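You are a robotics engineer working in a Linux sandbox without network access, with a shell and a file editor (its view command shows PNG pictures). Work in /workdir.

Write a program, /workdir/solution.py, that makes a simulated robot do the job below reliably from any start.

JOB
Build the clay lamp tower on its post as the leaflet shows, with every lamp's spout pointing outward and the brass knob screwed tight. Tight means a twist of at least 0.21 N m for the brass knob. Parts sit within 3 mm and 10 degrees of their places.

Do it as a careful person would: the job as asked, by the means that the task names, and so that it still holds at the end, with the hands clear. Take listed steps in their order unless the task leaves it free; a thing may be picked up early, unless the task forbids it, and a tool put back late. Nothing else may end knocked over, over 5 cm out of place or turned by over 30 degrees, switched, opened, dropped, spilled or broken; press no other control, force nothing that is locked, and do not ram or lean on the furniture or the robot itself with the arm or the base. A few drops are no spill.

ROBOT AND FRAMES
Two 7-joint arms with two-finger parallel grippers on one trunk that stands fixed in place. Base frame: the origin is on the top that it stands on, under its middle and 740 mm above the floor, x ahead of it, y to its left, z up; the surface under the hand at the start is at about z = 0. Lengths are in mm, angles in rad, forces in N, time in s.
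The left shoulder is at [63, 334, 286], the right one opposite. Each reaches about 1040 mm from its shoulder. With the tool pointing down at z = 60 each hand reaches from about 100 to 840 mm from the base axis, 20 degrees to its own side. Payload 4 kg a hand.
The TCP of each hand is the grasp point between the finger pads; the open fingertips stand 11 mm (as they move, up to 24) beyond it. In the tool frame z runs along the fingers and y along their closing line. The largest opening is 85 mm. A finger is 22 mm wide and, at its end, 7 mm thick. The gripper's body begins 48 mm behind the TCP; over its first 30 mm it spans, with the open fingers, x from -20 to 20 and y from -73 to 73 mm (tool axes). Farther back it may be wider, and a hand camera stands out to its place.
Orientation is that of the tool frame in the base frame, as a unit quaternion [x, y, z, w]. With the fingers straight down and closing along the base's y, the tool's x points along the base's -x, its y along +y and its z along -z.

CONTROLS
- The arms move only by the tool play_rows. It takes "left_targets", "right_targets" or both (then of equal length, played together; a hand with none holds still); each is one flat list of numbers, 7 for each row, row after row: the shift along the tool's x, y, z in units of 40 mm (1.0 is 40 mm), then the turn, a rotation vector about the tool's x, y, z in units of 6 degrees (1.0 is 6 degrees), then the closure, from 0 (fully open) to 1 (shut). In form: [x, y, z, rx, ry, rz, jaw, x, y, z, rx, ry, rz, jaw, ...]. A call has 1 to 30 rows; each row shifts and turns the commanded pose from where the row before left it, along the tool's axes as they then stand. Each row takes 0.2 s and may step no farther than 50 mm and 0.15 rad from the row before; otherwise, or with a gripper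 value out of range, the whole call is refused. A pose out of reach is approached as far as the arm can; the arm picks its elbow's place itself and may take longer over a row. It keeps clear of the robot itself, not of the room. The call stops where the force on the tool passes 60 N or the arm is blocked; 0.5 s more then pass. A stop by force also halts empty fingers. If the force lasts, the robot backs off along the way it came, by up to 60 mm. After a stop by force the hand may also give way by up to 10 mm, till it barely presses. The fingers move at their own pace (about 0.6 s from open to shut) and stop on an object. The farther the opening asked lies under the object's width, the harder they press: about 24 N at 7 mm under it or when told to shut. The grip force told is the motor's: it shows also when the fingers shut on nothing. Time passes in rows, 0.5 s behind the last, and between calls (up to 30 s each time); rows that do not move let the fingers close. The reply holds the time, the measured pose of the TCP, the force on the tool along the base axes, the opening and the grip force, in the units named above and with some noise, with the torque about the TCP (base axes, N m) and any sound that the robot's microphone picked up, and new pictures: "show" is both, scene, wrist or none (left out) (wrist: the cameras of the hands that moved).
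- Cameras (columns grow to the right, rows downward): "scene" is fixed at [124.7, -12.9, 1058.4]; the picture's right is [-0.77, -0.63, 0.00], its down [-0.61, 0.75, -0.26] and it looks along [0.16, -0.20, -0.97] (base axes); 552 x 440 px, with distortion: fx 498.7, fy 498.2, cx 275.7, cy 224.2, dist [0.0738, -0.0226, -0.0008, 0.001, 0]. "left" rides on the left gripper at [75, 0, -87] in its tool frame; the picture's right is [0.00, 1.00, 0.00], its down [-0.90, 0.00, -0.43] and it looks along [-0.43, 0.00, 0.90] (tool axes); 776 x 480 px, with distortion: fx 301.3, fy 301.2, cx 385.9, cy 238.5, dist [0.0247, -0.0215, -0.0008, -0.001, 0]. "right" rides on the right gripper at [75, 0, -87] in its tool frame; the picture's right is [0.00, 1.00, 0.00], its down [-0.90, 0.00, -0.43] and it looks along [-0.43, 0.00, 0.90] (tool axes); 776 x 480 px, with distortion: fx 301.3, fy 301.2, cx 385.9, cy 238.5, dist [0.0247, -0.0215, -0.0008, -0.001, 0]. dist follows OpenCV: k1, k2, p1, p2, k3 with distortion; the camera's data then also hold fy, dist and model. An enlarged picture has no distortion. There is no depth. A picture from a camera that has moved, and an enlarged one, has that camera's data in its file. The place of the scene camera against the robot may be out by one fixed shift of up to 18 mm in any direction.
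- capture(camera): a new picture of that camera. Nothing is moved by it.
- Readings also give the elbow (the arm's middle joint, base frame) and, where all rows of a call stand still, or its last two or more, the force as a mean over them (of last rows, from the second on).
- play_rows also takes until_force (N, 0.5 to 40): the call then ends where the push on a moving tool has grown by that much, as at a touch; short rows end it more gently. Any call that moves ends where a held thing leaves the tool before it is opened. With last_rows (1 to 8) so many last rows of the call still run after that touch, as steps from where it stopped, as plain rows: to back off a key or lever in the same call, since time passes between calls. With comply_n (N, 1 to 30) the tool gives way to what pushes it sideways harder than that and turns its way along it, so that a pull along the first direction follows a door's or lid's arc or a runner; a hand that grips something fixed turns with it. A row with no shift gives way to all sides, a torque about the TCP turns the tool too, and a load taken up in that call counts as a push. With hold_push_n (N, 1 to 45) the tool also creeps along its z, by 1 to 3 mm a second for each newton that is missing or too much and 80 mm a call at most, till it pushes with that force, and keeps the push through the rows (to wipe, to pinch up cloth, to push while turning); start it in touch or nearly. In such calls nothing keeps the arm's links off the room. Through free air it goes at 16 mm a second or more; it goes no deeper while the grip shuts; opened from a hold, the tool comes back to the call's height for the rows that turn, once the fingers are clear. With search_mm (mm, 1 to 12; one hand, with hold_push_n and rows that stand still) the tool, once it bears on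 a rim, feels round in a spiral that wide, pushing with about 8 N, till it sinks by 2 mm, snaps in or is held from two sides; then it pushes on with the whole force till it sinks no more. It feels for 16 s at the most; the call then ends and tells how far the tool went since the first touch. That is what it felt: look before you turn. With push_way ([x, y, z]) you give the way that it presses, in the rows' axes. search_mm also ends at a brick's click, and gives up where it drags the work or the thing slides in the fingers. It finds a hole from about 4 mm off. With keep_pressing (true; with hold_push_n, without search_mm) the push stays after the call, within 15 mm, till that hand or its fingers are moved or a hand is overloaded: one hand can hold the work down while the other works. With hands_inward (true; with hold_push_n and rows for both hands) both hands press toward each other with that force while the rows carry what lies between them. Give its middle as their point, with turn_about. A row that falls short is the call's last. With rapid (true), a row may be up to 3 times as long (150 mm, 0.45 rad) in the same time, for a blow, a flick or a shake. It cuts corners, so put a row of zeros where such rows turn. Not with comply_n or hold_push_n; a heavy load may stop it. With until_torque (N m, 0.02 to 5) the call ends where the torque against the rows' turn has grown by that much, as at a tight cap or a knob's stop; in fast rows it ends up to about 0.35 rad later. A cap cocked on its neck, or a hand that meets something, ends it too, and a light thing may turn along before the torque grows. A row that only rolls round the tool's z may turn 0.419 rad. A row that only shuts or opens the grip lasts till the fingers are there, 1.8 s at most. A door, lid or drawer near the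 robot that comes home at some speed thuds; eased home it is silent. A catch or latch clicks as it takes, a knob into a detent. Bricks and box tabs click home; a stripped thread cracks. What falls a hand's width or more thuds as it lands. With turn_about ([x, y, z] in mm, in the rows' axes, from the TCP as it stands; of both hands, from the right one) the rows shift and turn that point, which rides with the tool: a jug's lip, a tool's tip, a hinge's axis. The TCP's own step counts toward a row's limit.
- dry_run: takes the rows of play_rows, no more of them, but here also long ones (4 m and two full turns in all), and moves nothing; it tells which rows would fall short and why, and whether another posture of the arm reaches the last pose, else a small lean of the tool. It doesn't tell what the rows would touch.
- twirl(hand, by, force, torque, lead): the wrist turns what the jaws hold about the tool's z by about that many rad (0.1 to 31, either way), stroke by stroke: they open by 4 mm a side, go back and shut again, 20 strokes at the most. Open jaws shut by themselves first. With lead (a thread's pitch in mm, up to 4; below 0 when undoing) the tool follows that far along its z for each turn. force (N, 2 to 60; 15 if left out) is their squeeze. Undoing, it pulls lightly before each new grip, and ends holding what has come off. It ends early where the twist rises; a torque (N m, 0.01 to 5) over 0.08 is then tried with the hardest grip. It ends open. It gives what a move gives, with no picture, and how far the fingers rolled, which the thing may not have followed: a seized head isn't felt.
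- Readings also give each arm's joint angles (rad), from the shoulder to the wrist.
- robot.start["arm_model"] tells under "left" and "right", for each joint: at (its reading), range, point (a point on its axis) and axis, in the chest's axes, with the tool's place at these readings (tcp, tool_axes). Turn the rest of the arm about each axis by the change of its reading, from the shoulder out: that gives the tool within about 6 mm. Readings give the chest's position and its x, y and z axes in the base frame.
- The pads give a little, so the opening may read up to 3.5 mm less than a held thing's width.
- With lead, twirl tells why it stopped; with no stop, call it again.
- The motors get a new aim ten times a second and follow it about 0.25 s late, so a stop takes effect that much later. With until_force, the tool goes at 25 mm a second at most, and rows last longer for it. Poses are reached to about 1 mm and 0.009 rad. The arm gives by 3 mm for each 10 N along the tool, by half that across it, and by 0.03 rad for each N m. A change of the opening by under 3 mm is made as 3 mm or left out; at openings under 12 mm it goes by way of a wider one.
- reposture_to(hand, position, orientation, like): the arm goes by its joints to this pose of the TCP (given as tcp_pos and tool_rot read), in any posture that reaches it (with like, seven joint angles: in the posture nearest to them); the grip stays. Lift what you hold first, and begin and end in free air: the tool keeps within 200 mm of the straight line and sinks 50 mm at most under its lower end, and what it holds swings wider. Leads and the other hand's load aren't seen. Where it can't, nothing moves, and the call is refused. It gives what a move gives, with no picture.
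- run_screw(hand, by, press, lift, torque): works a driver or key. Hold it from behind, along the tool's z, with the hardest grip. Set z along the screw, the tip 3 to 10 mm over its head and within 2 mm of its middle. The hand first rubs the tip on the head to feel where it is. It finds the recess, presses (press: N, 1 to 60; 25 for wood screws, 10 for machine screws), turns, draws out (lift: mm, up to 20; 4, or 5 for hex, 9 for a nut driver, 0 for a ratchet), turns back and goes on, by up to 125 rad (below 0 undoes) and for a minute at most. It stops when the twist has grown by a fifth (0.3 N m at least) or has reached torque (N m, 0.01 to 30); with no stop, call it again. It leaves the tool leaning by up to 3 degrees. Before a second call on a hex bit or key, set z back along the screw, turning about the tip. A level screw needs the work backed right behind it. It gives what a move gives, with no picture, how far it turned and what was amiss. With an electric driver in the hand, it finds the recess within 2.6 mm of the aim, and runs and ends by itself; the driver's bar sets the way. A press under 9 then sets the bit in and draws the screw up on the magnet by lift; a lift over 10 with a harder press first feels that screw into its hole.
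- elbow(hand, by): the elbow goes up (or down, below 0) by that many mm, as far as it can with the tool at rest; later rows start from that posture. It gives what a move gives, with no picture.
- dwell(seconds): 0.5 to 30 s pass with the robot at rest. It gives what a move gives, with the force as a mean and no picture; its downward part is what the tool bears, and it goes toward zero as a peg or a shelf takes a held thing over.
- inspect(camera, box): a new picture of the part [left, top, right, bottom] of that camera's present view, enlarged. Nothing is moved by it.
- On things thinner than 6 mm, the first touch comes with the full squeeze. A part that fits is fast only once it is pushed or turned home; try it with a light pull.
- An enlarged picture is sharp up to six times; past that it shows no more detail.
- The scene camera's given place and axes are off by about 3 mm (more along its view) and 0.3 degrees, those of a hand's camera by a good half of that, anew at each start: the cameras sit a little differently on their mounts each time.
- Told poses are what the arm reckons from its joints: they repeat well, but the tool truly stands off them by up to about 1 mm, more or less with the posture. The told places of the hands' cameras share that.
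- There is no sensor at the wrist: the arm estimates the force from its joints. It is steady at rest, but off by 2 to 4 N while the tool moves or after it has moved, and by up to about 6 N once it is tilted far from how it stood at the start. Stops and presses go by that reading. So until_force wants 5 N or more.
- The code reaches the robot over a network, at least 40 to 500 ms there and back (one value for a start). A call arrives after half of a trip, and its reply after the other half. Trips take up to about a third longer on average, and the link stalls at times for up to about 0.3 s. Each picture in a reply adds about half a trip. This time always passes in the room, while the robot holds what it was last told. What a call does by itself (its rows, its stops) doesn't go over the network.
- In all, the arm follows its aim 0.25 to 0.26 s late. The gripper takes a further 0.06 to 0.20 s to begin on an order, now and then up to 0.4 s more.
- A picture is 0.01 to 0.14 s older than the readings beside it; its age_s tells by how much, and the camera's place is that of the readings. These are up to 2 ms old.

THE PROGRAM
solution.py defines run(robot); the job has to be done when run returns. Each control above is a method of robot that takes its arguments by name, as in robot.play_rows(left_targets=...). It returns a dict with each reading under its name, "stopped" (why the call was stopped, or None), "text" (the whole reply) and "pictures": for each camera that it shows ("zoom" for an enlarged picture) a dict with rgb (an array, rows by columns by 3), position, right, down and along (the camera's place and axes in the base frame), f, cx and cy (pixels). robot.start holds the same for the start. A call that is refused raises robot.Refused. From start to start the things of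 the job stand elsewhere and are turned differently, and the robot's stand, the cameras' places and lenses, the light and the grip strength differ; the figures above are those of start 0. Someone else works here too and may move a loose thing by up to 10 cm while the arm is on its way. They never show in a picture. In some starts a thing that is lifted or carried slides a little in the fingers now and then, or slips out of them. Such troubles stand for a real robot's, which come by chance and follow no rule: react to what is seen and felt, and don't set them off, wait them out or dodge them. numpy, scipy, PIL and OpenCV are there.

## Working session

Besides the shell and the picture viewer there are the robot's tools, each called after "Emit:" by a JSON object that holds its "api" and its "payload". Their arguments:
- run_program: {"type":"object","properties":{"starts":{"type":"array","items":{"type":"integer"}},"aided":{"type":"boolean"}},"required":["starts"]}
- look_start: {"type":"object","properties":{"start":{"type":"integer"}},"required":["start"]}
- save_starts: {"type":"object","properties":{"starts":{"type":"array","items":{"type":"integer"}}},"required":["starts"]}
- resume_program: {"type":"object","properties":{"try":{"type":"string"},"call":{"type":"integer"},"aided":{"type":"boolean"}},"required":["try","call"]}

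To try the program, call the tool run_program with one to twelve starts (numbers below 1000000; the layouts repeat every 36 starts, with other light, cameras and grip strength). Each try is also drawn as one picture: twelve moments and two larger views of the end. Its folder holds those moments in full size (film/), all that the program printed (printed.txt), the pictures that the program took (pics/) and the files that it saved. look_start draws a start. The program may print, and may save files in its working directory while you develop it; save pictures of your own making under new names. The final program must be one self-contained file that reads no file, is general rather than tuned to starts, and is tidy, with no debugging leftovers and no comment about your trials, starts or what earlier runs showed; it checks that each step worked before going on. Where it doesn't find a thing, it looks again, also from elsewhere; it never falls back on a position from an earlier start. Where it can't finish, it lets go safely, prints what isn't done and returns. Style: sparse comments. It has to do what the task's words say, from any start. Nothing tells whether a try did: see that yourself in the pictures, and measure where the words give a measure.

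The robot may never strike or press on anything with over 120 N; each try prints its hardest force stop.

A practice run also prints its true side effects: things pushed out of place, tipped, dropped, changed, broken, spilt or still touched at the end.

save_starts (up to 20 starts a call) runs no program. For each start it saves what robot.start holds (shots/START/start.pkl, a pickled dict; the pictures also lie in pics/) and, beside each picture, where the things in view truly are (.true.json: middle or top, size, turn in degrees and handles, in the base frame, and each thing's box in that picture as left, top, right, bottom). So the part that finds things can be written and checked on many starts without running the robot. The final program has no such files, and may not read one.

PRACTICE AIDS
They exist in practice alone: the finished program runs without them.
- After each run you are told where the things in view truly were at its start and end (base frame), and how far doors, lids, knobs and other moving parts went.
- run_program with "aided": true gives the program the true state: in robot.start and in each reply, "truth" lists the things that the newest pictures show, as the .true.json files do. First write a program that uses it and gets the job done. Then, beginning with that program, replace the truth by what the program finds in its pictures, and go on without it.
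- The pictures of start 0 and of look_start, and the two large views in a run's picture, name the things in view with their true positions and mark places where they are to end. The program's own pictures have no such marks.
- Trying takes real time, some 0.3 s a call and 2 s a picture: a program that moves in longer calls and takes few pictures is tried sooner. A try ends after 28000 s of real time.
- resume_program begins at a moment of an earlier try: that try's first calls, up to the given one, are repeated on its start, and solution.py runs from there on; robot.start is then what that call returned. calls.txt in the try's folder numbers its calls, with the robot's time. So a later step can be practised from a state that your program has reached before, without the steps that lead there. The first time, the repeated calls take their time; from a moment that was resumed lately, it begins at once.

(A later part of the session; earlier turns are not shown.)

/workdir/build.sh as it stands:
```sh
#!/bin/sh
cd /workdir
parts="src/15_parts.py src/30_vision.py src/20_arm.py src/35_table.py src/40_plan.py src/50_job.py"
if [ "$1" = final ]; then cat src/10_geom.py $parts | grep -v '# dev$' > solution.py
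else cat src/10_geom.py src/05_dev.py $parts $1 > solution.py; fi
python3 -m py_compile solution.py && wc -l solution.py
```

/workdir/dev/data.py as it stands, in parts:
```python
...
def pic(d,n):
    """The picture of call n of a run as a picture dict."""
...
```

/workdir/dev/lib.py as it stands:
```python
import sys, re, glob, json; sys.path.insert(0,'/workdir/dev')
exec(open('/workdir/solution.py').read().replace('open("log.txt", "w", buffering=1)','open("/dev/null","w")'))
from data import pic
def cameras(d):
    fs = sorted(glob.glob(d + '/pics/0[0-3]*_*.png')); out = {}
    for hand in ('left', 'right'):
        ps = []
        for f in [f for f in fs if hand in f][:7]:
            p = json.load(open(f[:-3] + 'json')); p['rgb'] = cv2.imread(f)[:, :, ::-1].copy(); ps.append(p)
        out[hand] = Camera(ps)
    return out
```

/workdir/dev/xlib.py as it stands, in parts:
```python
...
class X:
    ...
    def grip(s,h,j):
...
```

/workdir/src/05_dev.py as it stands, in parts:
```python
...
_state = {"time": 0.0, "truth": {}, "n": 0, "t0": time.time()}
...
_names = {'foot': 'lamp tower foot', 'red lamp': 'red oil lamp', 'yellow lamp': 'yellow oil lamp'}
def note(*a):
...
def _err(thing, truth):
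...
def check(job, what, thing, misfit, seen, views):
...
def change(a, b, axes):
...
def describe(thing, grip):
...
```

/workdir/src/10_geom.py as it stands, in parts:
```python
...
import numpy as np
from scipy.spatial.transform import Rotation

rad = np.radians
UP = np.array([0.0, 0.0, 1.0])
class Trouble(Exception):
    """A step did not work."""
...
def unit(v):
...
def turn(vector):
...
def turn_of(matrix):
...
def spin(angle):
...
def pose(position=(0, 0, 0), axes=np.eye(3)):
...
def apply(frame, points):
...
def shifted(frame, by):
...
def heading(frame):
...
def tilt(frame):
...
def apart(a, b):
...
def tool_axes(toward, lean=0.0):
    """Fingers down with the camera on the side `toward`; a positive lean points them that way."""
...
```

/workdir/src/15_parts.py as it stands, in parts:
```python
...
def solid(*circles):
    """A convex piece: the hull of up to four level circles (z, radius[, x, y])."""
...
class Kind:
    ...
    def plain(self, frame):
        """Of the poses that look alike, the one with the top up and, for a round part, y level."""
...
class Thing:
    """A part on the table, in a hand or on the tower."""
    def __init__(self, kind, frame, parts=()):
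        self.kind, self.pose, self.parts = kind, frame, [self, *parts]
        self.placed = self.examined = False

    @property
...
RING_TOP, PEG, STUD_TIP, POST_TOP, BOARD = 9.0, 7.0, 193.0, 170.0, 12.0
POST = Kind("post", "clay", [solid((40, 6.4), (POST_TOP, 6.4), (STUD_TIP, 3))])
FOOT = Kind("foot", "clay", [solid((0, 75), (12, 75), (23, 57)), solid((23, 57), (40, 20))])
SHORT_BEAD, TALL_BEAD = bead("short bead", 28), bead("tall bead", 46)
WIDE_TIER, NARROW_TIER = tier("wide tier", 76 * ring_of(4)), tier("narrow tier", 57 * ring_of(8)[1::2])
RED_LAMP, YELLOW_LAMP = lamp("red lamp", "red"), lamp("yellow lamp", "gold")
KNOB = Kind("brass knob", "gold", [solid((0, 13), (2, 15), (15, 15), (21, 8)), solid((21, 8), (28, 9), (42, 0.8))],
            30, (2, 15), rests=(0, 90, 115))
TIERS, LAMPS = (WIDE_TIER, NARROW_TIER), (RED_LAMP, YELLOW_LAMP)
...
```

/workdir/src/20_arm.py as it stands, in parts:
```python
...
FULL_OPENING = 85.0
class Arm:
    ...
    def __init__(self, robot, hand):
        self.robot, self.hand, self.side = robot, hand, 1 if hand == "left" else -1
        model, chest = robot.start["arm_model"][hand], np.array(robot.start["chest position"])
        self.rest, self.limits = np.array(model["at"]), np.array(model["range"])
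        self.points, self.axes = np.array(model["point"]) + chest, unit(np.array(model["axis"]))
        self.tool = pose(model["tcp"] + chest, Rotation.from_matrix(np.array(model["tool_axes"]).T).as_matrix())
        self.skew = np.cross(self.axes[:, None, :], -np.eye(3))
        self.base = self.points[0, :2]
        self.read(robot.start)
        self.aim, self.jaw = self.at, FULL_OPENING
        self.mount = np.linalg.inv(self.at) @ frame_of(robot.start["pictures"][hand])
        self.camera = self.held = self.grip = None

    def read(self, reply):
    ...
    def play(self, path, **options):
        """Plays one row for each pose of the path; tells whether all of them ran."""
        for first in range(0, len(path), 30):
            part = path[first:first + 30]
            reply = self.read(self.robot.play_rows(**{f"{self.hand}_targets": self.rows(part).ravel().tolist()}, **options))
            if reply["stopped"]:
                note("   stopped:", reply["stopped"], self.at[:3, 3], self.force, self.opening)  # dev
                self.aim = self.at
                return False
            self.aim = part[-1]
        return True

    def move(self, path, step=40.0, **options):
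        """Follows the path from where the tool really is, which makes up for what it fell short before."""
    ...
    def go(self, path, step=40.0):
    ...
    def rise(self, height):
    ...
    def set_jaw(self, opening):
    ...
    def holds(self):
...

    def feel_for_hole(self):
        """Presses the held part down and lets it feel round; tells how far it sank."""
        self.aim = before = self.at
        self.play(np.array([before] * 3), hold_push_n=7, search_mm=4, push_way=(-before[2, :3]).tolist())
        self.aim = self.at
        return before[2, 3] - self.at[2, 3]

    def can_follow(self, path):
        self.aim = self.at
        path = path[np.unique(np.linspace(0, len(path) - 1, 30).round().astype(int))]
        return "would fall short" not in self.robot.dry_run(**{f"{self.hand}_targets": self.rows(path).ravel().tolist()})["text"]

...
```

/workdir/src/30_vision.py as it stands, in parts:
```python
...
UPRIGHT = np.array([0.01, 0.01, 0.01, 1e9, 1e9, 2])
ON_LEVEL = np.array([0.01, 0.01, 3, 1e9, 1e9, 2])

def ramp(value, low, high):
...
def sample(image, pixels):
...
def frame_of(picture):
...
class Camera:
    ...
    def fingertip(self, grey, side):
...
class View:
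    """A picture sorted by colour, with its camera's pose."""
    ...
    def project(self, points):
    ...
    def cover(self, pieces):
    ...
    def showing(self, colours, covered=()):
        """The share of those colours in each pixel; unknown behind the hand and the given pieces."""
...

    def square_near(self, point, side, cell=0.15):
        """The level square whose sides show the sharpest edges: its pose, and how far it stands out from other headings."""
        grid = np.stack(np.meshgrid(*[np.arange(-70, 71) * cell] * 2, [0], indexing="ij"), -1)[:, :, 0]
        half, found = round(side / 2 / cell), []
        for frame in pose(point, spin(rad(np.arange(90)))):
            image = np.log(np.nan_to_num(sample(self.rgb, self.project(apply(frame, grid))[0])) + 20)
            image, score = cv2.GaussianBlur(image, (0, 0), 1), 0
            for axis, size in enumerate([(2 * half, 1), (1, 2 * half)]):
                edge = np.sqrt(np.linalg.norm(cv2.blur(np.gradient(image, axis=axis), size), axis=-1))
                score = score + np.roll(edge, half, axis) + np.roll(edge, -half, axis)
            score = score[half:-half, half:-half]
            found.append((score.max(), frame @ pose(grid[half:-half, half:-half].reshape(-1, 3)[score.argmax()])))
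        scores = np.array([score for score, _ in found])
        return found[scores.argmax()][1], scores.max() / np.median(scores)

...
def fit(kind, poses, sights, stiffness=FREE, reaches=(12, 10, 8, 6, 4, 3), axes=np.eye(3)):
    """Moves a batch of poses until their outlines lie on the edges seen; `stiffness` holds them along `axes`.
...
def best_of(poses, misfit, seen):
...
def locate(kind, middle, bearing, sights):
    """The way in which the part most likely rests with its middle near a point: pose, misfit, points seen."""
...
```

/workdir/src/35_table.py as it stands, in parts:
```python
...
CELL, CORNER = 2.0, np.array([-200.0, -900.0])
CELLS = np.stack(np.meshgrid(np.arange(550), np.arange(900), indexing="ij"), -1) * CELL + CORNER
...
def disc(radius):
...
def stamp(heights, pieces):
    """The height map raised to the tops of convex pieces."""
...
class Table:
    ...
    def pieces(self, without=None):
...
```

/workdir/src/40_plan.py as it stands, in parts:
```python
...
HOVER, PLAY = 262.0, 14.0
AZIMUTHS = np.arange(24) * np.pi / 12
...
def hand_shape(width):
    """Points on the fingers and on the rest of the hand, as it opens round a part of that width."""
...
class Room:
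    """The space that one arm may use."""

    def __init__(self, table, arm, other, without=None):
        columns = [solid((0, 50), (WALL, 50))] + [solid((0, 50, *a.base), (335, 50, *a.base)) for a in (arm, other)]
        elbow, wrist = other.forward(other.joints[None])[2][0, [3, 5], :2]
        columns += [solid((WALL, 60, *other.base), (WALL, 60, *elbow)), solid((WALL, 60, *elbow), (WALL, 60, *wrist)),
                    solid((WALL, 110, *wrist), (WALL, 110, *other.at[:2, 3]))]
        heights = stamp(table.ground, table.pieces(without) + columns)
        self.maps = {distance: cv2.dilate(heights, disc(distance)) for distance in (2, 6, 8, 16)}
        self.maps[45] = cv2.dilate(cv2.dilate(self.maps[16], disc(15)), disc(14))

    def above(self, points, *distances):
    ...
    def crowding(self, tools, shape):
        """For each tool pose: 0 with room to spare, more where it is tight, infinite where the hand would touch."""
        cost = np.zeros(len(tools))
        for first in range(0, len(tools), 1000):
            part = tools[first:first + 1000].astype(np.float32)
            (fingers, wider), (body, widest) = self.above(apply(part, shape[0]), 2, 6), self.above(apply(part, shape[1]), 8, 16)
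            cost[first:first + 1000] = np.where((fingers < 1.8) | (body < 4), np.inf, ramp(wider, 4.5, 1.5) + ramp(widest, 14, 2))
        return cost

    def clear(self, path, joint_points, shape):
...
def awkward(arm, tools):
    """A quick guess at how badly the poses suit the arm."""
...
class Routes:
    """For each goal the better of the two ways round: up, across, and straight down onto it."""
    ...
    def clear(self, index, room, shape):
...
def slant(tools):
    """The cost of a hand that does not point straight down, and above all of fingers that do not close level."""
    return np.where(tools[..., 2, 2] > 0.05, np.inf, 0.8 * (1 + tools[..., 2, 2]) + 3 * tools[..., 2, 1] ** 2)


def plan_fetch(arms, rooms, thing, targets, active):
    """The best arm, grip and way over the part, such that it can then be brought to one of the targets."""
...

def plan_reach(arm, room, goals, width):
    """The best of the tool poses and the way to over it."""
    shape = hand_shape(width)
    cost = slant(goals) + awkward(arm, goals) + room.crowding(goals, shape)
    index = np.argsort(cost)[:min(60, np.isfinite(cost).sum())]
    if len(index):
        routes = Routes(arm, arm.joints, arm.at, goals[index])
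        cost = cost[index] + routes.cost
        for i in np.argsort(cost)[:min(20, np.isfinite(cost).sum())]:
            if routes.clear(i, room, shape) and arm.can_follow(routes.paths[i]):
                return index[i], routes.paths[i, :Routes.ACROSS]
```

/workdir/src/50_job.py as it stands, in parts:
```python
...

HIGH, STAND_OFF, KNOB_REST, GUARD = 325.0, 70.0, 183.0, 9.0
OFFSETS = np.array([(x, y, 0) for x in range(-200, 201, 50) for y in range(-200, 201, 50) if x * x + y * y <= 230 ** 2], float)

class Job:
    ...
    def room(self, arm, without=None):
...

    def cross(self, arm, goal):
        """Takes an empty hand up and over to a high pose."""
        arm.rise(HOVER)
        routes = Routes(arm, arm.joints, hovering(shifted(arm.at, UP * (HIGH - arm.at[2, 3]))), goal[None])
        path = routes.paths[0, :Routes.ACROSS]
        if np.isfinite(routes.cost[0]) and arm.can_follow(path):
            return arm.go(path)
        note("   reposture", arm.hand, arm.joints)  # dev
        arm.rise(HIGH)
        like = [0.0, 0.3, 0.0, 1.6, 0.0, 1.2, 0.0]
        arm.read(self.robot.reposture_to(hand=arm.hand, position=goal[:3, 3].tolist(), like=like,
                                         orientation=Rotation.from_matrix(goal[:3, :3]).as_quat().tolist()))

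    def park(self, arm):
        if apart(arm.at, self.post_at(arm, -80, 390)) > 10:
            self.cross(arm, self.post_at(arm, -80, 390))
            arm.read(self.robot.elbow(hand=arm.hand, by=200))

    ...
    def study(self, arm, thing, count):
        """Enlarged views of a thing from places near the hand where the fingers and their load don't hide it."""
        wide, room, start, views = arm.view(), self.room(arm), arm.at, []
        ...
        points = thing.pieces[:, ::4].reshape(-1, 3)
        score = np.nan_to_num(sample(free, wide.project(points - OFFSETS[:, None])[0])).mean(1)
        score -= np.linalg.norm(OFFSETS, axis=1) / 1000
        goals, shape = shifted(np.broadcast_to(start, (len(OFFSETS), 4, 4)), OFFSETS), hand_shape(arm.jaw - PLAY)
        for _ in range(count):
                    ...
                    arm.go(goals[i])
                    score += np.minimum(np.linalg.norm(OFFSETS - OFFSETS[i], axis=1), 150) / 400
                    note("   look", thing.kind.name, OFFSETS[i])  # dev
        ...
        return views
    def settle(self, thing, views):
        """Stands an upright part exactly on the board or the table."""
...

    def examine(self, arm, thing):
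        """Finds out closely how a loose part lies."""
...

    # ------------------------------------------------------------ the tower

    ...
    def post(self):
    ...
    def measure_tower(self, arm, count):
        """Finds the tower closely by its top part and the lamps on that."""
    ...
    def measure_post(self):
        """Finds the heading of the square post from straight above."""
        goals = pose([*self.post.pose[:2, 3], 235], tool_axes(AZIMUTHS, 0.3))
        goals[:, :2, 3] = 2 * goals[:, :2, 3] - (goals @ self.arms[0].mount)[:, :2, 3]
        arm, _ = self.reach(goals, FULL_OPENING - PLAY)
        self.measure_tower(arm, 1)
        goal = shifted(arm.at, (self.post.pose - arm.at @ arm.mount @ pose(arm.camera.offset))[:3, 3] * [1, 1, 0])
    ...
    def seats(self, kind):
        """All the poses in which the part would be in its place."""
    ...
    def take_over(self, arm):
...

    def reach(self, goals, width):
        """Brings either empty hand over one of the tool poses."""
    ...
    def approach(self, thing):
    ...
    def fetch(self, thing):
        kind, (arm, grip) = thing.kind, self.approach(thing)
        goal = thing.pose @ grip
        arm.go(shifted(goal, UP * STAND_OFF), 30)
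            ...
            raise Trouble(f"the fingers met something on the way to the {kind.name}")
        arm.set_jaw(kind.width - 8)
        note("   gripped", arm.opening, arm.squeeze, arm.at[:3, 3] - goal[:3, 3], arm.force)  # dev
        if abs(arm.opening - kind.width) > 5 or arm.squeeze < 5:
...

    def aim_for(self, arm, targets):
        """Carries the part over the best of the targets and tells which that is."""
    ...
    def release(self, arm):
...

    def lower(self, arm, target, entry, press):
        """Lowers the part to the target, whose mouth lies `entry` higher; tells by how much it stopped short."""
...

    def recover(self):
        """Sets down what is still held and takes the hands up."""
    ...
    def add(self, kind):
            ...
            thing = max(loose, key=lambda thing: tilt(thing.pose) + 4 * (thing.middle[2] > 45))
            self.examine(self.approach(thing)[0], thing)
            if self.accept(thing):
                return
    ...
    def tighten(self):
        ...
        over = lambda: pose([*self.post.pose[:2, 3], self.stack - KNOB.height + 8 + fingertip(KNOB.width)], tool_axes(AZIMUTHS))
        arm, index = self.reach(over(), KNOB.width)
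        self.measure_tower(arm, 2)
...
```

View /workdir/my/a.png

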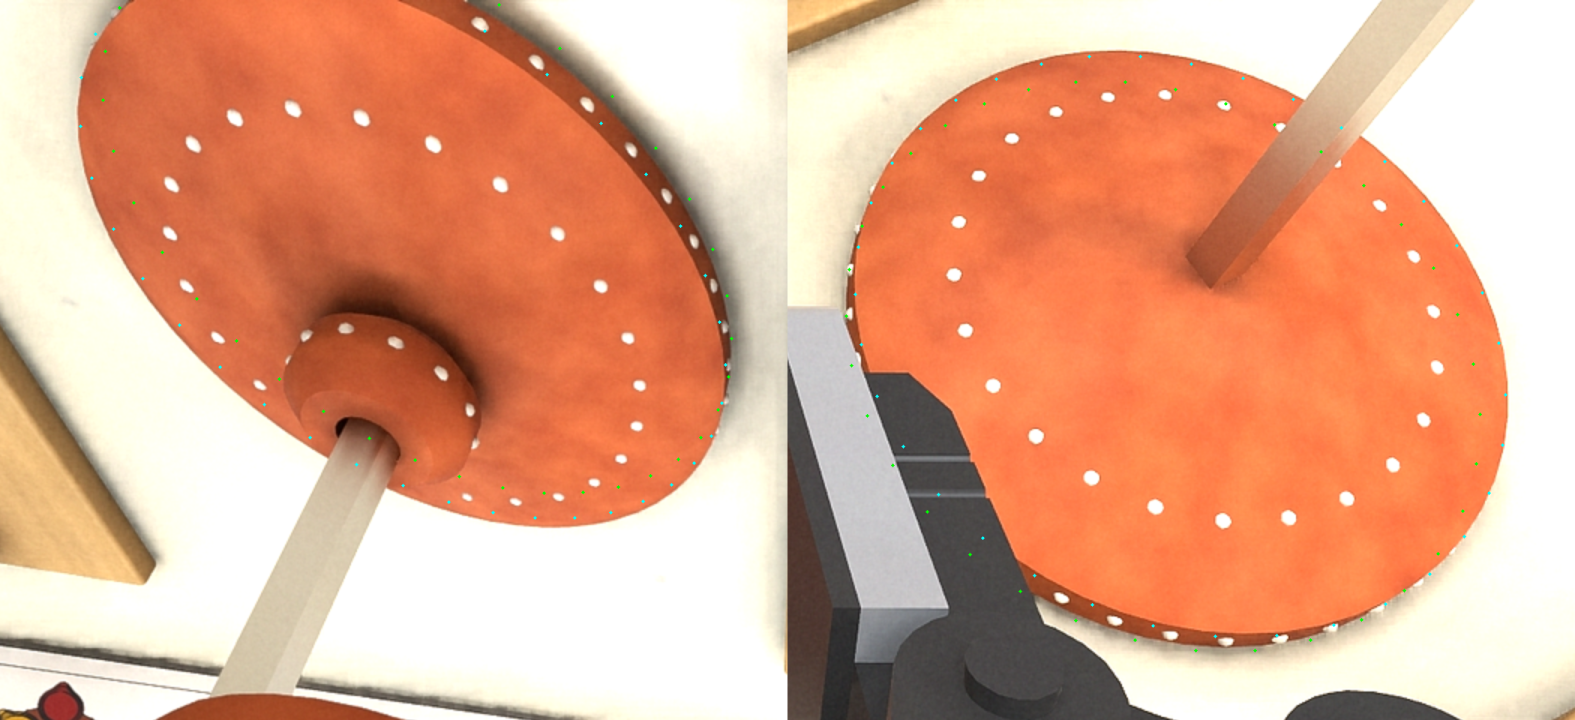

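```bash
cd /workdir && cat > /tmp/ed.py <<'E'
def sub(path, a, b, n=1):
    s = open(path).read()
    assert s.count(a) >= 1, (path, a)
    open(path, 'w').write(s.replace(a, b) if n == 0 else s.replace(a, b, n))
def span(path, a, b, new):
    s = open(path).read(); i = s.index(a); j = s.index(b, i) if b else len(s)
    open(path, 'w').write(s[:i] + new + s[j:])
G,P,V,A,T,L,J,D = ('/workdir/src/'+n for n in ('10_geom.py','15_parts.py','30_vision.py','20_arm.py','35_table.py','40_plan.py','50_job.py','05_dev.py'))
E
python3 - <<'E'
exec(open('/tmp/ed.py').read())
sub(G, "from scipy.spatial.transform import Rotation", "from scipy.spatial import ConvexHull\nfrom scipy.spatial.transform import Rotation")
sub(P, "[solid((0, 75), (12, 75), (23, 57)), solid((23, 57), (40, 20))]", "[solid((0, 72), (3, 75), (14, 75), (24, 57)), solid((24, 57), (40, 20))]")
sub(P, "        self.placed = self.examined = False\n", "        self.placed = False\n")
sub(V, "ON_LEVEL = np.array([0.01, 0.01, 3, 1e9, 1e9, 2])", "ON_LEVEL = np.array([0.01, 0.01, 30, 1e9, 1e9, 2])")
sub(V, "    def square_near(", '''    def edge_field(self):
        """For each pixel a vector that tells how clear an edge runs there, and which way."""
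        down, right = np.gradient(cv2.GaussianBlur(np.log(self.rgb + 20), (0, 0), self.focal[0] / 600), axis=(0, 1))
        field = np.dstack([(right ** 2 - down ** 2).sum(2), (2 * right * down).sum(2)])
        return (field / ((right ** 2 + down ** 2).sum(2, keepdims=True) + (18 / self.focal[0]) ** 2)).astype(np.float32)

    def square_near(''')
open(V, 'a').write('''

class Imprint:
    """The edges that a picture shows on a part, pinned to its surface, by which it is followed in the fingers."""

    SPREAD = np.array([2.0, 0.5, 2.0, 0.015, 0.12, 0.04])

    def __init__(self, view, thing, frame):
        field, self.random = view.edge_field(), np.random.default_rng(0)
        rows, columns = np.nonzero(view.cover(thing.pieces) & ~view.hidden & (np.linalg.norm(field, axis=2) > 0.35))
        pixels = self.random.permutation(np.column_stack([columns, rows]))[:900]
        camera = np.linalg.inv(thing.pose) @ view.frame
        rays = np.column_stack([(pixels - view.centre) / view.focal, np.ones(len(pixels))]) @ camera[:3, :3].T
        depth = np.min([self.depths(piece, camera[:3, 3], rays) for piece in thing.kind.pieces], axis=0)
        hit = np.isfinite(depth)
        self.points, self.edges = camera[:3, 3] + rays[hit] * depth[hit, None], field[pixels[hit, 1], pixels[hit, 0]]
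        across = np.cross(frame[:3, 1] @ thing.pose[:3, :3], UP)
        self.pivot = pose(np.mean(thing.kind.band) * UP, np.column_stack([unit(across), np.cross(UP, unit(across)), UP]))

    @staticmethod
    def depths(piece, origin, rays):
        """How far along each ray it meets or grazes the piece."""
        faces = ConvexHull(piece).equations
        slope, height = rays @ faces[:, :3].T + 1e-9, faces[:, :3] @ origin + faces[:, 3]
        (near, far), (nearer, farther) = ((np.where(slope < 0, (margin - height) / slope, 0).max(1),
                                           np.where(slope > 0, (margin - height) / slope, 1e4).min(1)) for margin in (0, 1))
        return np.where(near < far, near, np.where(nearer < farther, (nearer + farther) / 2, np.inf))

    def follow(self, view, frame):
        """The pose near `frame` at which the edges match best, and how well they do (0 to 1)."""
        def poses(moves):
            return frame @ self.pivot @ pose(moves[:, :3], turn(moves[:, 3:])) @ np.linalg.inv(self.pivot)

        field, found = view.edge_field(), []
        for share, blurs in ((0.15, (1.5, 1, 1, 0.5, 0.5, 0.5)), (1, (6, 5, 4, 3, 3, 2, 2, 1, 1, 0.5, 0.5, 0.5))):
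            best, spread = np.zeros(6), np.diag((share * self.SPREAD) ** 2)
            for blur in blurs:
                moves = np.vstack([best, self.random.multivariate_normal(best, spread, 500)])
                seen = sample(cv2.GaussianBlur(field, (0, 0), blur * view.focal[0] / 600), view.project(apply(poses(moves), self.points))[0])
                score = np.nansum(seen * self.edges, (1, 2)) / ((self.edges ** 2).sum() + 1) - 0.004 * ((moves / self.SPREAD) ** 2).sum(1)
                elite = moves[np.argsort(-score)[:40]]
                best, spread = elite[0], 1.5 * np.cov(elite.T)
            found.append((score.max(), best))
        score, best = max(found, key=lambda entry: entry[0])
        return poses(best[None])[0], score
''')

# planning: lenient when carrying out a plan
sub(L, "        self.maps = {distance: cv2.dilate(heights, disc(distance)) for distance in (2, 6, 8, 16)}",
       "        self.maps = {distance: cv2.dilate(heights, disc(distance)) for distance in (0, 2, 6, 8, 16)}")
sub(L, "    def __init__(self, table, arm, other, without=None):\n", "    def __init__(self, table, arm, other, without):\n        self.slack = 2 * (arm.held is not None)\n")
sub(L, '''    """The space that one arm may use."""''', '''    """The space that one arm may use. With a part in hand it is a little wider, so that a plan once begun still fits."""''')
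sub(L, '''            (fingers, wider), (body, widest) = self.above(apply(part, shape[0]), 2, 6), self.above(apply(part, shape[1]), 8, 16)
            cost[first:first + 1000] = np.where((fingers < 1.8) | (body < 4), np.inf, ramp(wider, 4.5, 1.5) + ramp(widest, 14, 2))''',
'''            fingers, wider = self.above(apply(part, shape[0]), 2 - self.slack, 6)
            body, widest = self.above(apply(part, shape[1]), 8 - self.slack, 16)
            touch = (fingers < 1.8 - self.slack) | (body < 4 - self.slack)
            cost[first:first + 1000] = np.where(touch, np.inf, ramp(wider, 4.5, 1.5) + ramp(widest, 14, 2))''')
sub(L, "    return np.where(tools[..., 2, 2] > 0.05, np.inf, 0.8 * (1 + tools[..., 2, 2]) + 3 * tools[..., 2, 1] ** 2)",
       "    cost = 0.8 * (1 + tools[..., 2, 2]) + 3 * tools[..., 2, 1] ** 2 + 2.5 * np.minimum(tools[..., 2, 0], 0) ** 2\n    return np.where(tools[..., 2, 2] > 0.05, np.inf, cost)")
sub(L, '"""The cost of a hand that does not point straight down, and above all of fingers that do not close level."""',
       '"""The cost of a leaning hand, above all with the camera underneath or fingers that do not close level."""')
span(L, "def plan_reach(", None, '''def plan_reach(arm, room, goals, width):
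    """The best of the tool poses and the way to over it."""
    shape = hand_shape(width)
    cost = slant(goals) + np.minimum(awkward(arm, goals), 5) + room.crowding(goals, shape)
    index = np.argsort(cost)[:min(60, np.isfinite(cost).sum())]
    if len(index):
        routes = Routes(arm, arm.joints, arm.at, goals[index])
        cost = cost[index] + routes.cost
        for i in np.argsort(cost)[:min(20, np.isfinite(cost).sum())]:
            if routes.clear(i, room, shape) and arm.can_follow(routes.paths[i]):
                return index[i], routes.paths[i, :Routes.ACROSS]
    note("   no reach", arm.hand, len(goals), len(index), np.isfinite(cost).sum(), arm.joints)  # dev
''')
sub(A, "        self.camera = self.held = self.grip = None", "        self.camera = self.held = self.grip = self.imprint = None")

sub(J, '''OFFSETS = np.array([(x, y, 0) for x in range(-200, 201, 50) for y in range(-200, 201, 50) if x * x + y * y <= 230 ** 2], float)''',
 '''OFFSETS = np.array([(x, y, z) for x in range(-200, 201, 50) for y in range(-200, 201, 50) for z in (0, 50) if np.hypot(x, y) < 230], float)''')
span(J, "    def cross(self, arm, goal):", "    def park(self, arm):", '''    def cross(self, arm, goal):
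        """Takes an empty hand up and over to a high pose."""
        arm.rise(HOVER)
        for height in np.linspace(HIGH, HOVER, 3):
            routes = Routes(arm, arm.joints, shifted(arm.at, UP * (height - arm.at[2, 3])), goal[None])
            path = routes.paths[0, :Routes.ACROSS]
            if np.isfinite(routes.cost[0]) and arm.can_follow(path):
                return arm.go(path)
        note("   reposture", arm.hand, arm.joints, arm.at[:3, 3], goal[:3, 3], routes.cost)  # dev
        arm.move(shifted(arm.at, UP * (HIGH - arm.at[2, 3])), 25)
        arm.read(self.robot.reposture_to(hand=arm.hand, position=goal[:3, 3].tolist(), like=[0, 0.3, 0, 1.6, 0, 1.2, 0],
                                         orientation=Rotation.from_matrix(goal[:3, :3]).as_quat().tolist()))

''')
sub(J, '''        score -= np.linalg.norm(OFFSETS, axis=1) / 1000
''', '''        sight = thing.middle - wide.frame[:3, 3] - OFFSETS
        score -= np.linalg.norm(OFFSETS * [1, 1, 3], axis=1) / 2000 + 0.6 * (1 + unit(sight)[:, 2])
''')
sub(J, "np.linalg.norm(OFFSETS - OFFSETS[i], axis=1), 150)", "np.linalg.norm((OFFSETS - OFFSETS[i])[:, :2], axis=1), 150)")
span(J, "    def examine(self, arm, thing):", "    # ------------------------------------------------------------ the tower", '''    def look_down(self, point, distances):
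        """Brings either camera over the point, or short of it by one of the distances."""
        goals = pose([0, 0, HOVER], tool_axes(AZIMUTHS, 0.3))
        goals[:, :2, 3] = point[:2] - (goals @ self.arms[0].mount)[:, :2, 3]
        goals = np.concatenate([shifted(goals, -distance * unit(goals[:, :3, 0] * [1, 1, 0])) for distance in distances])
        return self.reach(goals, FULL_OPENING - PLAY)[0]

    def examine(self, thing):
        """Finds out closely how a loose part lies."""
        views = self.study(self.look_down(thing.middle, (0, 120)), thing, 2)
        thing.pose, misfit, seen = locate(thing.kind, thing.middle, heading(thing.pose), self.table.sights(thing, views))
        self.settle(thing, views)
        check(self, "examine", thing, misfit, seen, views)  # dev
        if misfit > 1.2 or seen < 20:
            raise Trouble(f"the {thing.kind.name} is not where it was")

    def confirm(self, arm, thing):
        """Makes sure that the part still lies before the fingers; gives the view and the pose that it shows."""
        view = arm.view(thing)
        sights = self.table.sights(thing, [view])
        frame, misfit, seen = best_of(*fit(thing.kind, thing.pose, sights, [3, 3, 100, 1e9, 1e9, 2e4], (8, 6, 4, 3)))
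        check(self, "confirm d%s r%s" % change(thing.pose, frame, arm.at[:3, :3]), Thing(thing.kind, frame, [thing]), misfit, seen, [view])  # dev
        if seen > 8 and (misfit > 1.4 or apart(frame, thing.pose) > 4):
            raise Trouble(f"the {thing.kind.name} has been moved")
        return view, frame

    def follow(self, arm):
        """Finds out how the part sits in the fingers by now; tells whether that could be seen."""
        thing = arm.held
        if not arm.holds():
            raise Trouble(f"the {thing.kind.name} is not in the fingers")
        view = arm.view(thing)
        frame, match = arm.imprint.follow(view, thing.pose)
        followed(self, arm, view, frame, match)  # dev
        if match > 0.35:
            arm.grip, thing.pose = np.linalg.inv(arm.at) @ frame, frame
        return match > 0.35

''')
span(J, "        goals = pose([*self.post.pose[:2, 3], 235]", "        self.measure_tower(arm, 1)", "        arm = self.look_down(self.post.middle, (0,))\n")
span(J, "    def reach(self, goals, width):", "        goal = thing.pose @ grip", '''    def reach(self, goals, width, without=None):
        """Brings either empty hand over one of the tool poses."""
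        def effort(arm):
            return awkward(arm, goals).min() + np.linalg.norm(goals[0, :2, 3] - arm.base) / 500 + 0.5 * (arm is not self.active)

        for arm in sorted(self.arms, key=effort):
            self.take_over(arm)
            found = plan_reach(arm, self.room(arm, without), goals, width)
            if found:
                arm.set_jaw(width + PLAY)
                arm.go(found[1])
                return arm, found[0]
        raise Trouble("no arm gets there")

    def rests(self, thing, lean):
        """For each of a few free spots near the work, the poses in which the part would lie there."""
        heights, radius = stamp(self.table.ground, self.table.pieces(thing)), np.abs(thing.kind.pieces[..., :2]).max()
        flat = (heights == self.table.level) & (cv2.morphologyEx(heights, cv2.MORPH_GRADIENT, disc(2)) == 0)
        space = cv2.distanceTransform(flat.astype(np.uint8), cv2.DIST_L2, 5) * CELL - radius
        home = np.array([np.clip(self.centre[0], 330, 380), self.centre[1] + np.copysign(220, thing.pose[1, 3] - self.centre[1])])
        score = np.where(space > 6, np.minimum(space, 40) - np.linalg.norm(CELLS - home, axis=-1) / 10, -np.inf)
        frames = pose(axes=spin(np.arange(8) * np.pi / 4)[:, None] @ turn([0, lean, 0]) @ spin(np.arange(4 if lean else 1) * np.pi / 2))
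        frames = frames.reshape(-1, 4, 4)
        frames = shifted(frames, -apply(frames, thing.kind.pieces.reshape(-1, 3))[..., 2].min(1)[:, None] * UP)
        if thing.kind.flip is not None and not lean:
            frames = np.concatenate([frames, frames @ thing.kind.flip])
        for _ in range(4):
            cell = np.unravel_index(score.argmax(), score.shape)
            if np.isfinite(score[cell]):
                yield shifted(frames, np.r_[CELLS[cell], heights[cell]])
                score[np.linalg.norm(CELLS - CELLS[cell], axis=-1) < 130] = -np.inf

    def choose(self, thing):
        """A plan to pick the part up: for its place if that can be done at one go, else to set it down better."""
        for parked in (False, True):
            if parked:
                self.take_over(None)
            rooms = [self.room(arm, thing) for arm in self.arms]
            plan = plan_fetch(self.arms, rooms, thing, self.seats(thing.kind), self.active)
            if plan and (parked or plan[0] < 6):
                return plan
        for lean in thing.kind.rests[:2]:
            for rests in self.rests(thing, lean):
                note("   via a rest", lean, rests[0, :3, 3])  # dev
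                plan = plan_fetch(self.arms, rooms, thing, rests, self.active)
                if plan:
                    return plan
        raise Trouble(f"there is no way to take the {thing.kind.name}")

    def fetch(self, thing):
        kind, (cost, arm, grip, path) = thing.kind, self.choose(thing)
        note("plan", kind.name, arm.hand, "cost %.1f" % cost, describe(thing, grip))  # dev
        self.take_over(arm)
        arm.set_jaw(kind.width + PLAY)
        arm.go(path)
''')
span(J, "        arm.set_jaw(kind.width - 8)\n", "    def aim_for(", '''        view, thing.pose = self.confirm(arm, thing)
        arm.imprint, arm.origin = Imprint(view, thing, arm.at), thing.pose
        imprinted(arm, view, thing)  # dev
        arm.set_jaw(kind.width - 8)
        note("   gripped", arm.opening, arm.squeeze, arm.at[:3, 3] - goal[:3, 3], arm.force)  # dev
        if abs(arm.opening - kind.width) > 5 or arm.squeeze < 5:
            raise Trouble(f"the fingers missed the {kind.name}")
        arm.held, arm.grip = thing, np.linalg.inv(arm.at) @ thing.pose
        arm.grip[1, 3] -= apply(arm.grip, np.mean(kind.band) * UP[None])[0, 1]
        arm.go(shifted(arm.at, UP * 20), 8)
        arm.rise(HOVER)
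        return arm

''')
sub(A, "self.imprint = None", "self.imprint = self.origin = None")
span(J, "    def lower(self, arm, target, entry, press):", "    def recover(self):", '''    def lower(self, arm, target, entry, press, searches=0):
        """Lowers the part to the target, whose mouth lies `entry` higher; tells by how much it stopped short."""
        goal = target @ np.linalg.inv(arm.grip)
        for height, step in ((entry + 30, 30), (entry + 14, 8), (entry + 6, 4)):
            if arm.at[2, 3] > goal[2, 3] + height:
                arm.go(shifted(goal, UP * height), step)
        note("   over the mouth", arm.at[:3, 3] - goal[:3, 3], np.degrees(turn_of(arm.at[:3, :3] @ goal[:3, :3].T)), arm.force)  # dev
        for search in range(searches + 1):
            if search:
                goal = shifted(goal, arm.feel_for_hole() * [1, 1, 0])
                note("   searched", arm.at[:3, 3] - (target @ np.linalg.inv(arm.grip))[:3, 3], arm.force)  # dev
            for height, step in ((entry - 3, 2), (5, 5), (-press, 1.5)):
                if arm.at[2, 3] > goal[2, 3] + height + 1 and not arm.move(shifted(goal, UP * height), step, until_force=GUARD):
                    break
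            note("   lowered", arm.at[:3, 3] - goal[:3, 3], np.degrees(turn_of(arm.at[:3, :3] @ goal[:3, :3].T)), arm.force, arm.opening)  # dev
            short = arm.at[2, 3] - goal[2, 3]
            if short < SEATED or short > entry + 4 or not arm.holds():
                break
        return short

    def deliver(self, arm):
        """Puts the held part in its place and lets go; tells whether it came to that."""
        thing, kind = arm.held, arm.held.kind
        for attempt in range(3):
            if self.aim_for(arm, self.seats(kind)) is None:
                return False
            self.measure_tower(arm, 1 if kind in LAMPS else 2)
            for _ in range(3):
                index, before = self.aim_for(arm, self.seats(kind)), thing.pose
                if index is None or not self.follow(arm):
                    return False
                if abs(tilt(thing.pose) - tilt(before)) < rad(3):
                    break
            seat = self.seats(kind)[index]
            entry = PEG if kind in LAMPS else STUD_TIP - kind.plain(seat)[2, 3]
            short = self.lower(arm, seat, entry, 0 if kind in (*LAMPS, KNOB) else 3, kind in (*TIERS, KNOB))
            if not arm.holds():
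                raise Trouble(f"the {kind.name} left the fingers")
            if short < SEATED:
                self.release(arm)
                thing.pose = kind.plain(seat)
                return True
            arm.rise(HOVER)
        return False

    def set_down(self, arm):
        """Puts the held part on a free spot, upright if it can, or else back where it lay."""
        thing = arm.held
        choices = [rests for lean in thing.kind.rests[:2] for rests in self.rests(thing, lean)]
        choices.insert(0 if tilt(arm.origin) < 0.01 and self.seats_refused else len(choices), arm.origin[None])
        for rests in choices:
            index = self.aim_for(arm, rests)
            if index is not None:
                self.follow(arm)
                self.lower(arm, rests[index], 8, 1)
                return self.release(arm)
        raise Trouble(f"there is no place to set the {thing.kind.name} down")

''')
sub(J, '''        choices = [rests for lean in thing.kind.rests[:2] for rests in self.rests(thing, lean)]
        choices.insert(0 if tilt(arm.origin) < 0.01 and self.seats_refused else len(choices), arm.origin[None])
        for rests in choices:
''', '''        for rests in [rests for lean in thing.kind.rests[:2] for rests in self.rests(thing, lean)] + [arm.origin[None]]:
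''')
sub(J, "HIGH, STAND_OFF, KNOB_REST, GUARD = 325.0, 70.0, 183.0, 9.0", "HIGH, STAND_OFF, KNOB_REST, SEATED, GUARD = 325.0, 70.0, 183.0, 3.5, 9.0")
sub(J, "            self.examine(self.approach(thing)[0], thing)\n", "            self.examine(thing)\n")
sub(J, "self.reach(over(), KNOB.width)", "self.reach(over(), KNOB.width, knob)", 0)
span(A, "    def feel_for_hole(self):", "    def can_follow", '''    def feel_for_hole(self):
        """Presses the held part down and lets it feel round; tells how far it went."""
        self.aim = before = self.at
        self.play(np.array([before] * 3), hold_push_n=7, search_mm=4, push_way=(-before[2, :3]).tolist())
        self.aim = self.at
        return (self.at - before)[:3, 3]

''')
sub(A, 'note("   stopped:", reply["stopped"], self.at', 'note("   stopped:", reply["stopped"].split("): ")[-1][:60], self.at')
open(D,'a').write('''def _dump(**kw):
    with open("track.pkl", "ab") as f: pickle.dump(kw, f)
def imprinted(arm, view, thing):
    _dump(n=_state["n"], what="imprint", kind=thing.kind.name, hand=arm.hand, pose=thing.pose, at=arm.at, white=arm.camera.white, offset=arm.camera.offset)
def followed(job, arm, view, frame, match):
    thing = arm.held; kind = thing.kind
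    _dump(n=_state["n"], what="follow", pose=thing.pose, found=frame, at=arm.at, truth=[t for t in _state["truth"] if t["name"] == _names.get(kind.name, kind.name)])
    a, b = thing.pose @ arm.imprint.pivot, frame @ arm.imprint.pivot
    note("   follow %.2f n%d d%s r%s" % (match, len(arm.imprint.points), *change(a, b, a[:3, :3])), _err(Thing(kind, frame), _state["truth"])[0], "#%d" % _state["n"])
    px = view.project(apply(frame, arm.imprint.points))[0]; c = (px.min(0) + px.max(0)) / 2; k = 150 / (np.ptp(px, axis=0).max() * 0.62)
    im = cv2.warpAffine(np.clip(view.rgb[:, :, ::-1] * 1.3, 0, 255).astype('u1'), np.array([[k, 0, 150 - k * c[0]], [0, k, 150 - k * c[1]]]), (300, 300))
    for p in np.round((px - c) * k + 150).astype(int): im[p[1], p[0]] = (0, 255, 0)
    cv2.imwrite("o_%04d_follow_%s.jpg" % (_state["n"], kind.name.replace(" ", "")), im)
''')
E
./build.sh && cat > /tmp/t.py <<'E'
exec(open('/workdir/dev/lib.py').read())
import time
d='runs/010_start35'; cam=cameras(d)['left']
mount=pose([75,0,-87],Rotation.from_matrix(np.array([[0,1,0],[-.9,0,-.43],[-.43,0,.9]]).T).as_matrix())
def start(kind,n,az,lean,z):
    v=View(cam,pic(d,n)); at=frame_of(pic(d,n))@np.linalg.inv(mount); best=None
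    for depth in (8,12,18):
        ax=tool_axes(rad(az),rad(lean)); g=pose(np.array([-ax[0,2]*0,0,0]),ax); h=z+ax[2,2]*(fingertip(kind.width)-depth)
        g=pose(h*UP-ax[:,2]*(fingertip(kind.width)-depth),ax)
        P,m,s=fit(kind,at@np.linalg.inv(g),[(v,v.showing(kind.colours))],[.1,.1,.1,1e7,1e7,1e7])
        if best is None or m[0]<best[1]: best=(P[0],m[0])
    return v,at,best[0]
for kind,n,az,lean,z,later in ((SHORT_BEAD,60,0,56,27,(70,79,89)),(RED_LAMP,219,-15,-18,33,(226,)),(RED_LAMP,303,45,-35,34,(310,)),(RED_LAMP,387,45,-35,34,(394,)),(WIDE_TIER,170,-105,-35,36,(180,))):
    try: v,at,P=start(kind,n,az,lean,z)
    except KeyError: continue
    t=time.time(); im=Imprint(v,Thing(kind,P),at); g=np.linalg.inv(at)@P; t1=time.time()-t
    for k in (n,)+later:
        w=View(cam,pic(d,k)); a=frame_of(pic(d,k))@np.linalg.inv(mount); t=time.time()
        F,s=im.follow(w,a@g); A,B=a@g@im.pivot,F@im.pivot
        print(kind.name,k,len(im.points),"%.2f"%s,*change(A,B,A[:3,:3]),"%.2f %.2f s"%(t1,time.time()-t))
E
python3 /tmp/t.py
```

```text
1416 solution.py
short bead 60 900 0.86 [-0. -0. -0.] [-0.  0.  0.] 0.04 0.46 s
short bead 70 900 0.36 [ 0.5 -0.1 -2.9] [ 0.   1.8 -0.9] 0.04 0.45 s
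short bead 79 900 0.37 [ 0.6 -0.1 -2.5] [-0.1 -1.  -1.1] 0.04 0.45 s
short bead 89 900 0.36 [ 0.4 -0.1 -3. ] [ 0.1 -0.9 -1.4] 0.04 0.45 s
red lamp 219 900 0.85 [0. 0. 0.] [-0.  0.  0.] 0.04 0.45 s
red lamp 226 900 0.39 [-0.6 -0.1  0.3] [-0.1  0.4  0.3] 0.04 0.45 s
red lamp 303 900 0.85 [0. 0. 0.] [0. 0. 0.] 0.04 0.47 s
red lamp 310 900 0.55 [-0.1  0.1  0.1] [-0.  -0.   0.4] 0.04 0.45 s
red lamp 387 900 0.86 [0. 0. 0.] [ 0. -0. -0.] 0.04 0.45 s
red lamp 394 900 0.43 [ 0.1 -0.1 -0. ] [ 0.1 -0.2  0.1] 0.04 0.45 s
wide tier 170 900 0.99 [0. 0. 0.] [-0. -0.  0.] 0.05 0.41 s
wide tier 180 900 0.41 [-0.1  0.3  0.1] [0.1 0.  0.2] 0.05 0.43 s
```

```bash
cd /workdir && cat >> /tmp/t.py <<'E'
tiles=[]
def tile(view,P,im):
    px = view.project(apply(P, im.points))[0]; c = (px.min(0) + px.max(0)) / 2; k = 190 / (np.ptp(px, axis=0).max() * 0.58)
    a = cv2.warpAffine(np.clip(view.rgb[:, :, ::-1] * 1.6, 0, 255).astype('u1'), np.array([[k, 0, 190 - k * c[0]], [0, k, 190 - k * c[1]]]), (380, 380))
    for p in np.round((px - c) * k + 190).astype(int): a[p[1], p[0]] = (0, 255, 0)
    tiles.append(a)
for kind,n,az,lean,z,later in ((SHORT_BEAD,60,0,56,27,(70,)),(RED_LAMP,219,-15,-18,33,(226,)),(RED_LAMP,387,45,-35,34,(394,)),(WIDE_TIER,170,-105,-35,36,(180,))):
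    v,at,P=start(kind,n,az,lean,z); im=Imprint(v,Thing(kind,P),at); g=np.linalg.inv(at)@P; tile(v,P,im)
    for k in later:
        w=View(cam,pic(d,k)); a=frame_of(pic(d,k))@np.linalg.inv(mount); tile(w,im.follow(w,a@g)[0],im)
cv2.imwrite('my/a.png',np.vstack([np.hstack(tiles[:4]),np.hstack(tiles[4:])]))
E
python3 /tmp/t.py >/dev/null
```

```text
(no output)
```

View /workdir/my/a.png

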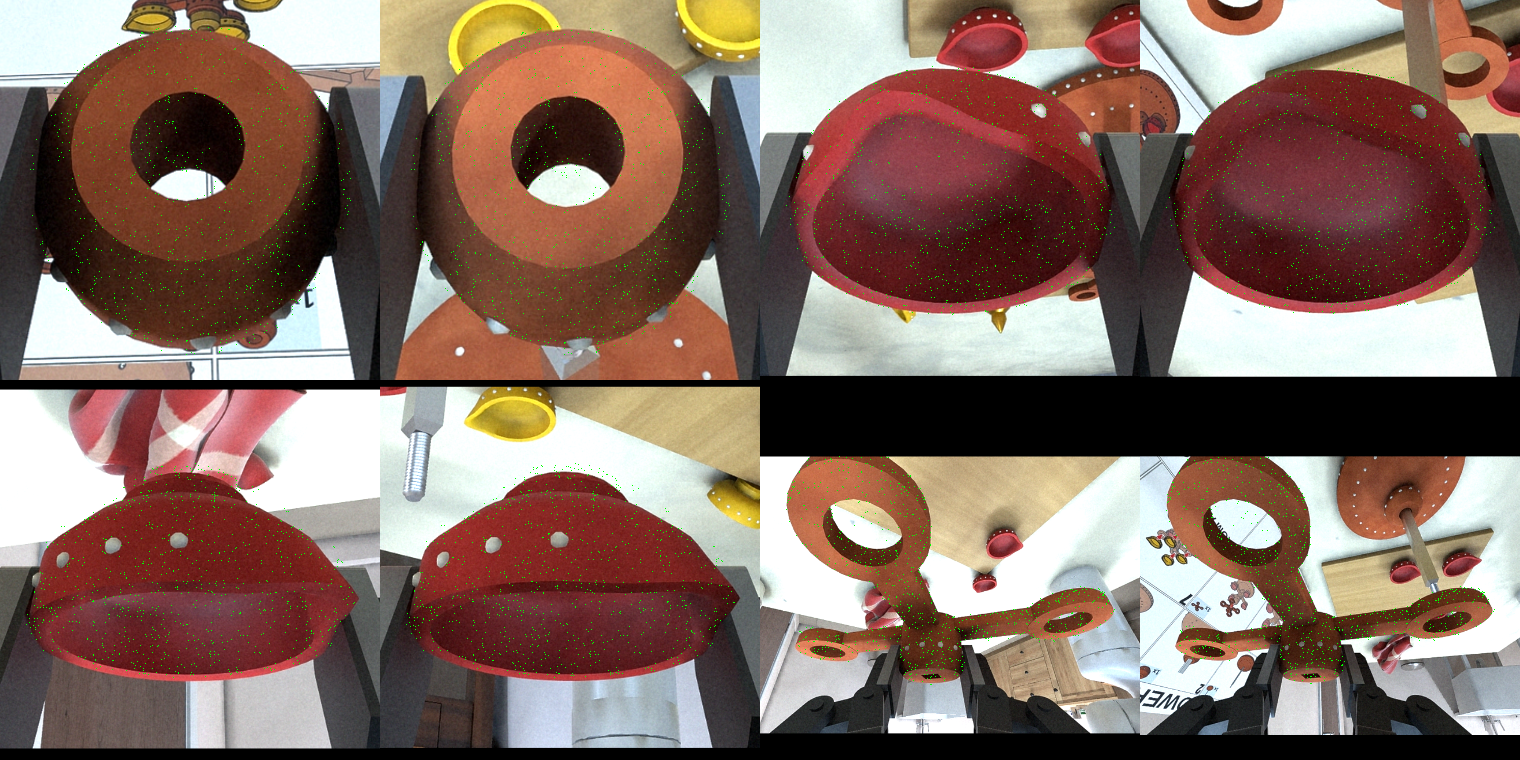

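```bash
cd /workdir && python3 - <<'E'
exec(open('/tmp/ed.py').read())
span(V, "        down, right = np.gradient(cv2.GaussianBlur(np.log(self.rgb + 20), (0, 0), self.focal[0] / 600)", "    def square_near(", '''        down, right = np.gradient(cv2.GaussianBlur(np.sqrt(self.rgb + 25), (0, 0), 2), axis=(0, 1))
        energy = (right ** 2 + down ** 2).sum(2, keepdims=True)
        field = np.dstack([(right ** 2 - down ** 2).sum(2), (2 * right * down).sum(2)])
        return (field / (energy + 12 * np.median(energy) + 0.004)).astype(np.float32)

''')
E
./build.sh; python3 /tmp/t.py
```

```text
1417 solution.py
short bead 60 900 0.95 [-0.  0. -0.] [ 0.  0. -0.] 0.04 0.45 s
short bead 70 900 0.59 [ 0.2 -0.1 -3. ] [-0.   2.1 -1.3] 0.04 0.45 s
short bead 79 900 0.63 [ 0.3 -0.1 -2.9] [ 0.  -0.4 -1. ] 0.04 0.43 s
short bead 89 900 0.59 [ 0.4 -0.  -2.8] [ 0.2 -0.4 -1.1] 0.04 0.44 s
red lamp 219 900 0.96 [0. 0. 0.] [-0.  0.  0.] 0.04 0.43 s
red lamp 226 900 0.74 [-0.1 -0.   0.1] [-0.2 -0.  -0.1] 0.04 0.43 s
red lamp 303 900 0.96 [0. 0. 0.] [0. 0. 0.] 0.04 0.43 s
red lamp 310 900 0.92 [-0.2 -0.   0.1] [-0. -0. -0.] 0.04 0.44 s
red lamp 387 900 0.95 [0. 0. 0.] [ 0. -0. -0.] 0.04 0.46 s
red lamp 394 900 0.74 [-0.3  0.   0.2] [-0.  -0.1 -0.1] 0.04 0.44 s
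wide tier 170 900 1.00 [0. 0. 0.] [-0. -0.  0.] 0.04 0.39 s
wide tier 180 900 0.86 [-0.1 -0.  -0. ] [-0.   0.2 -0.1] 0.04 0.41 s
```

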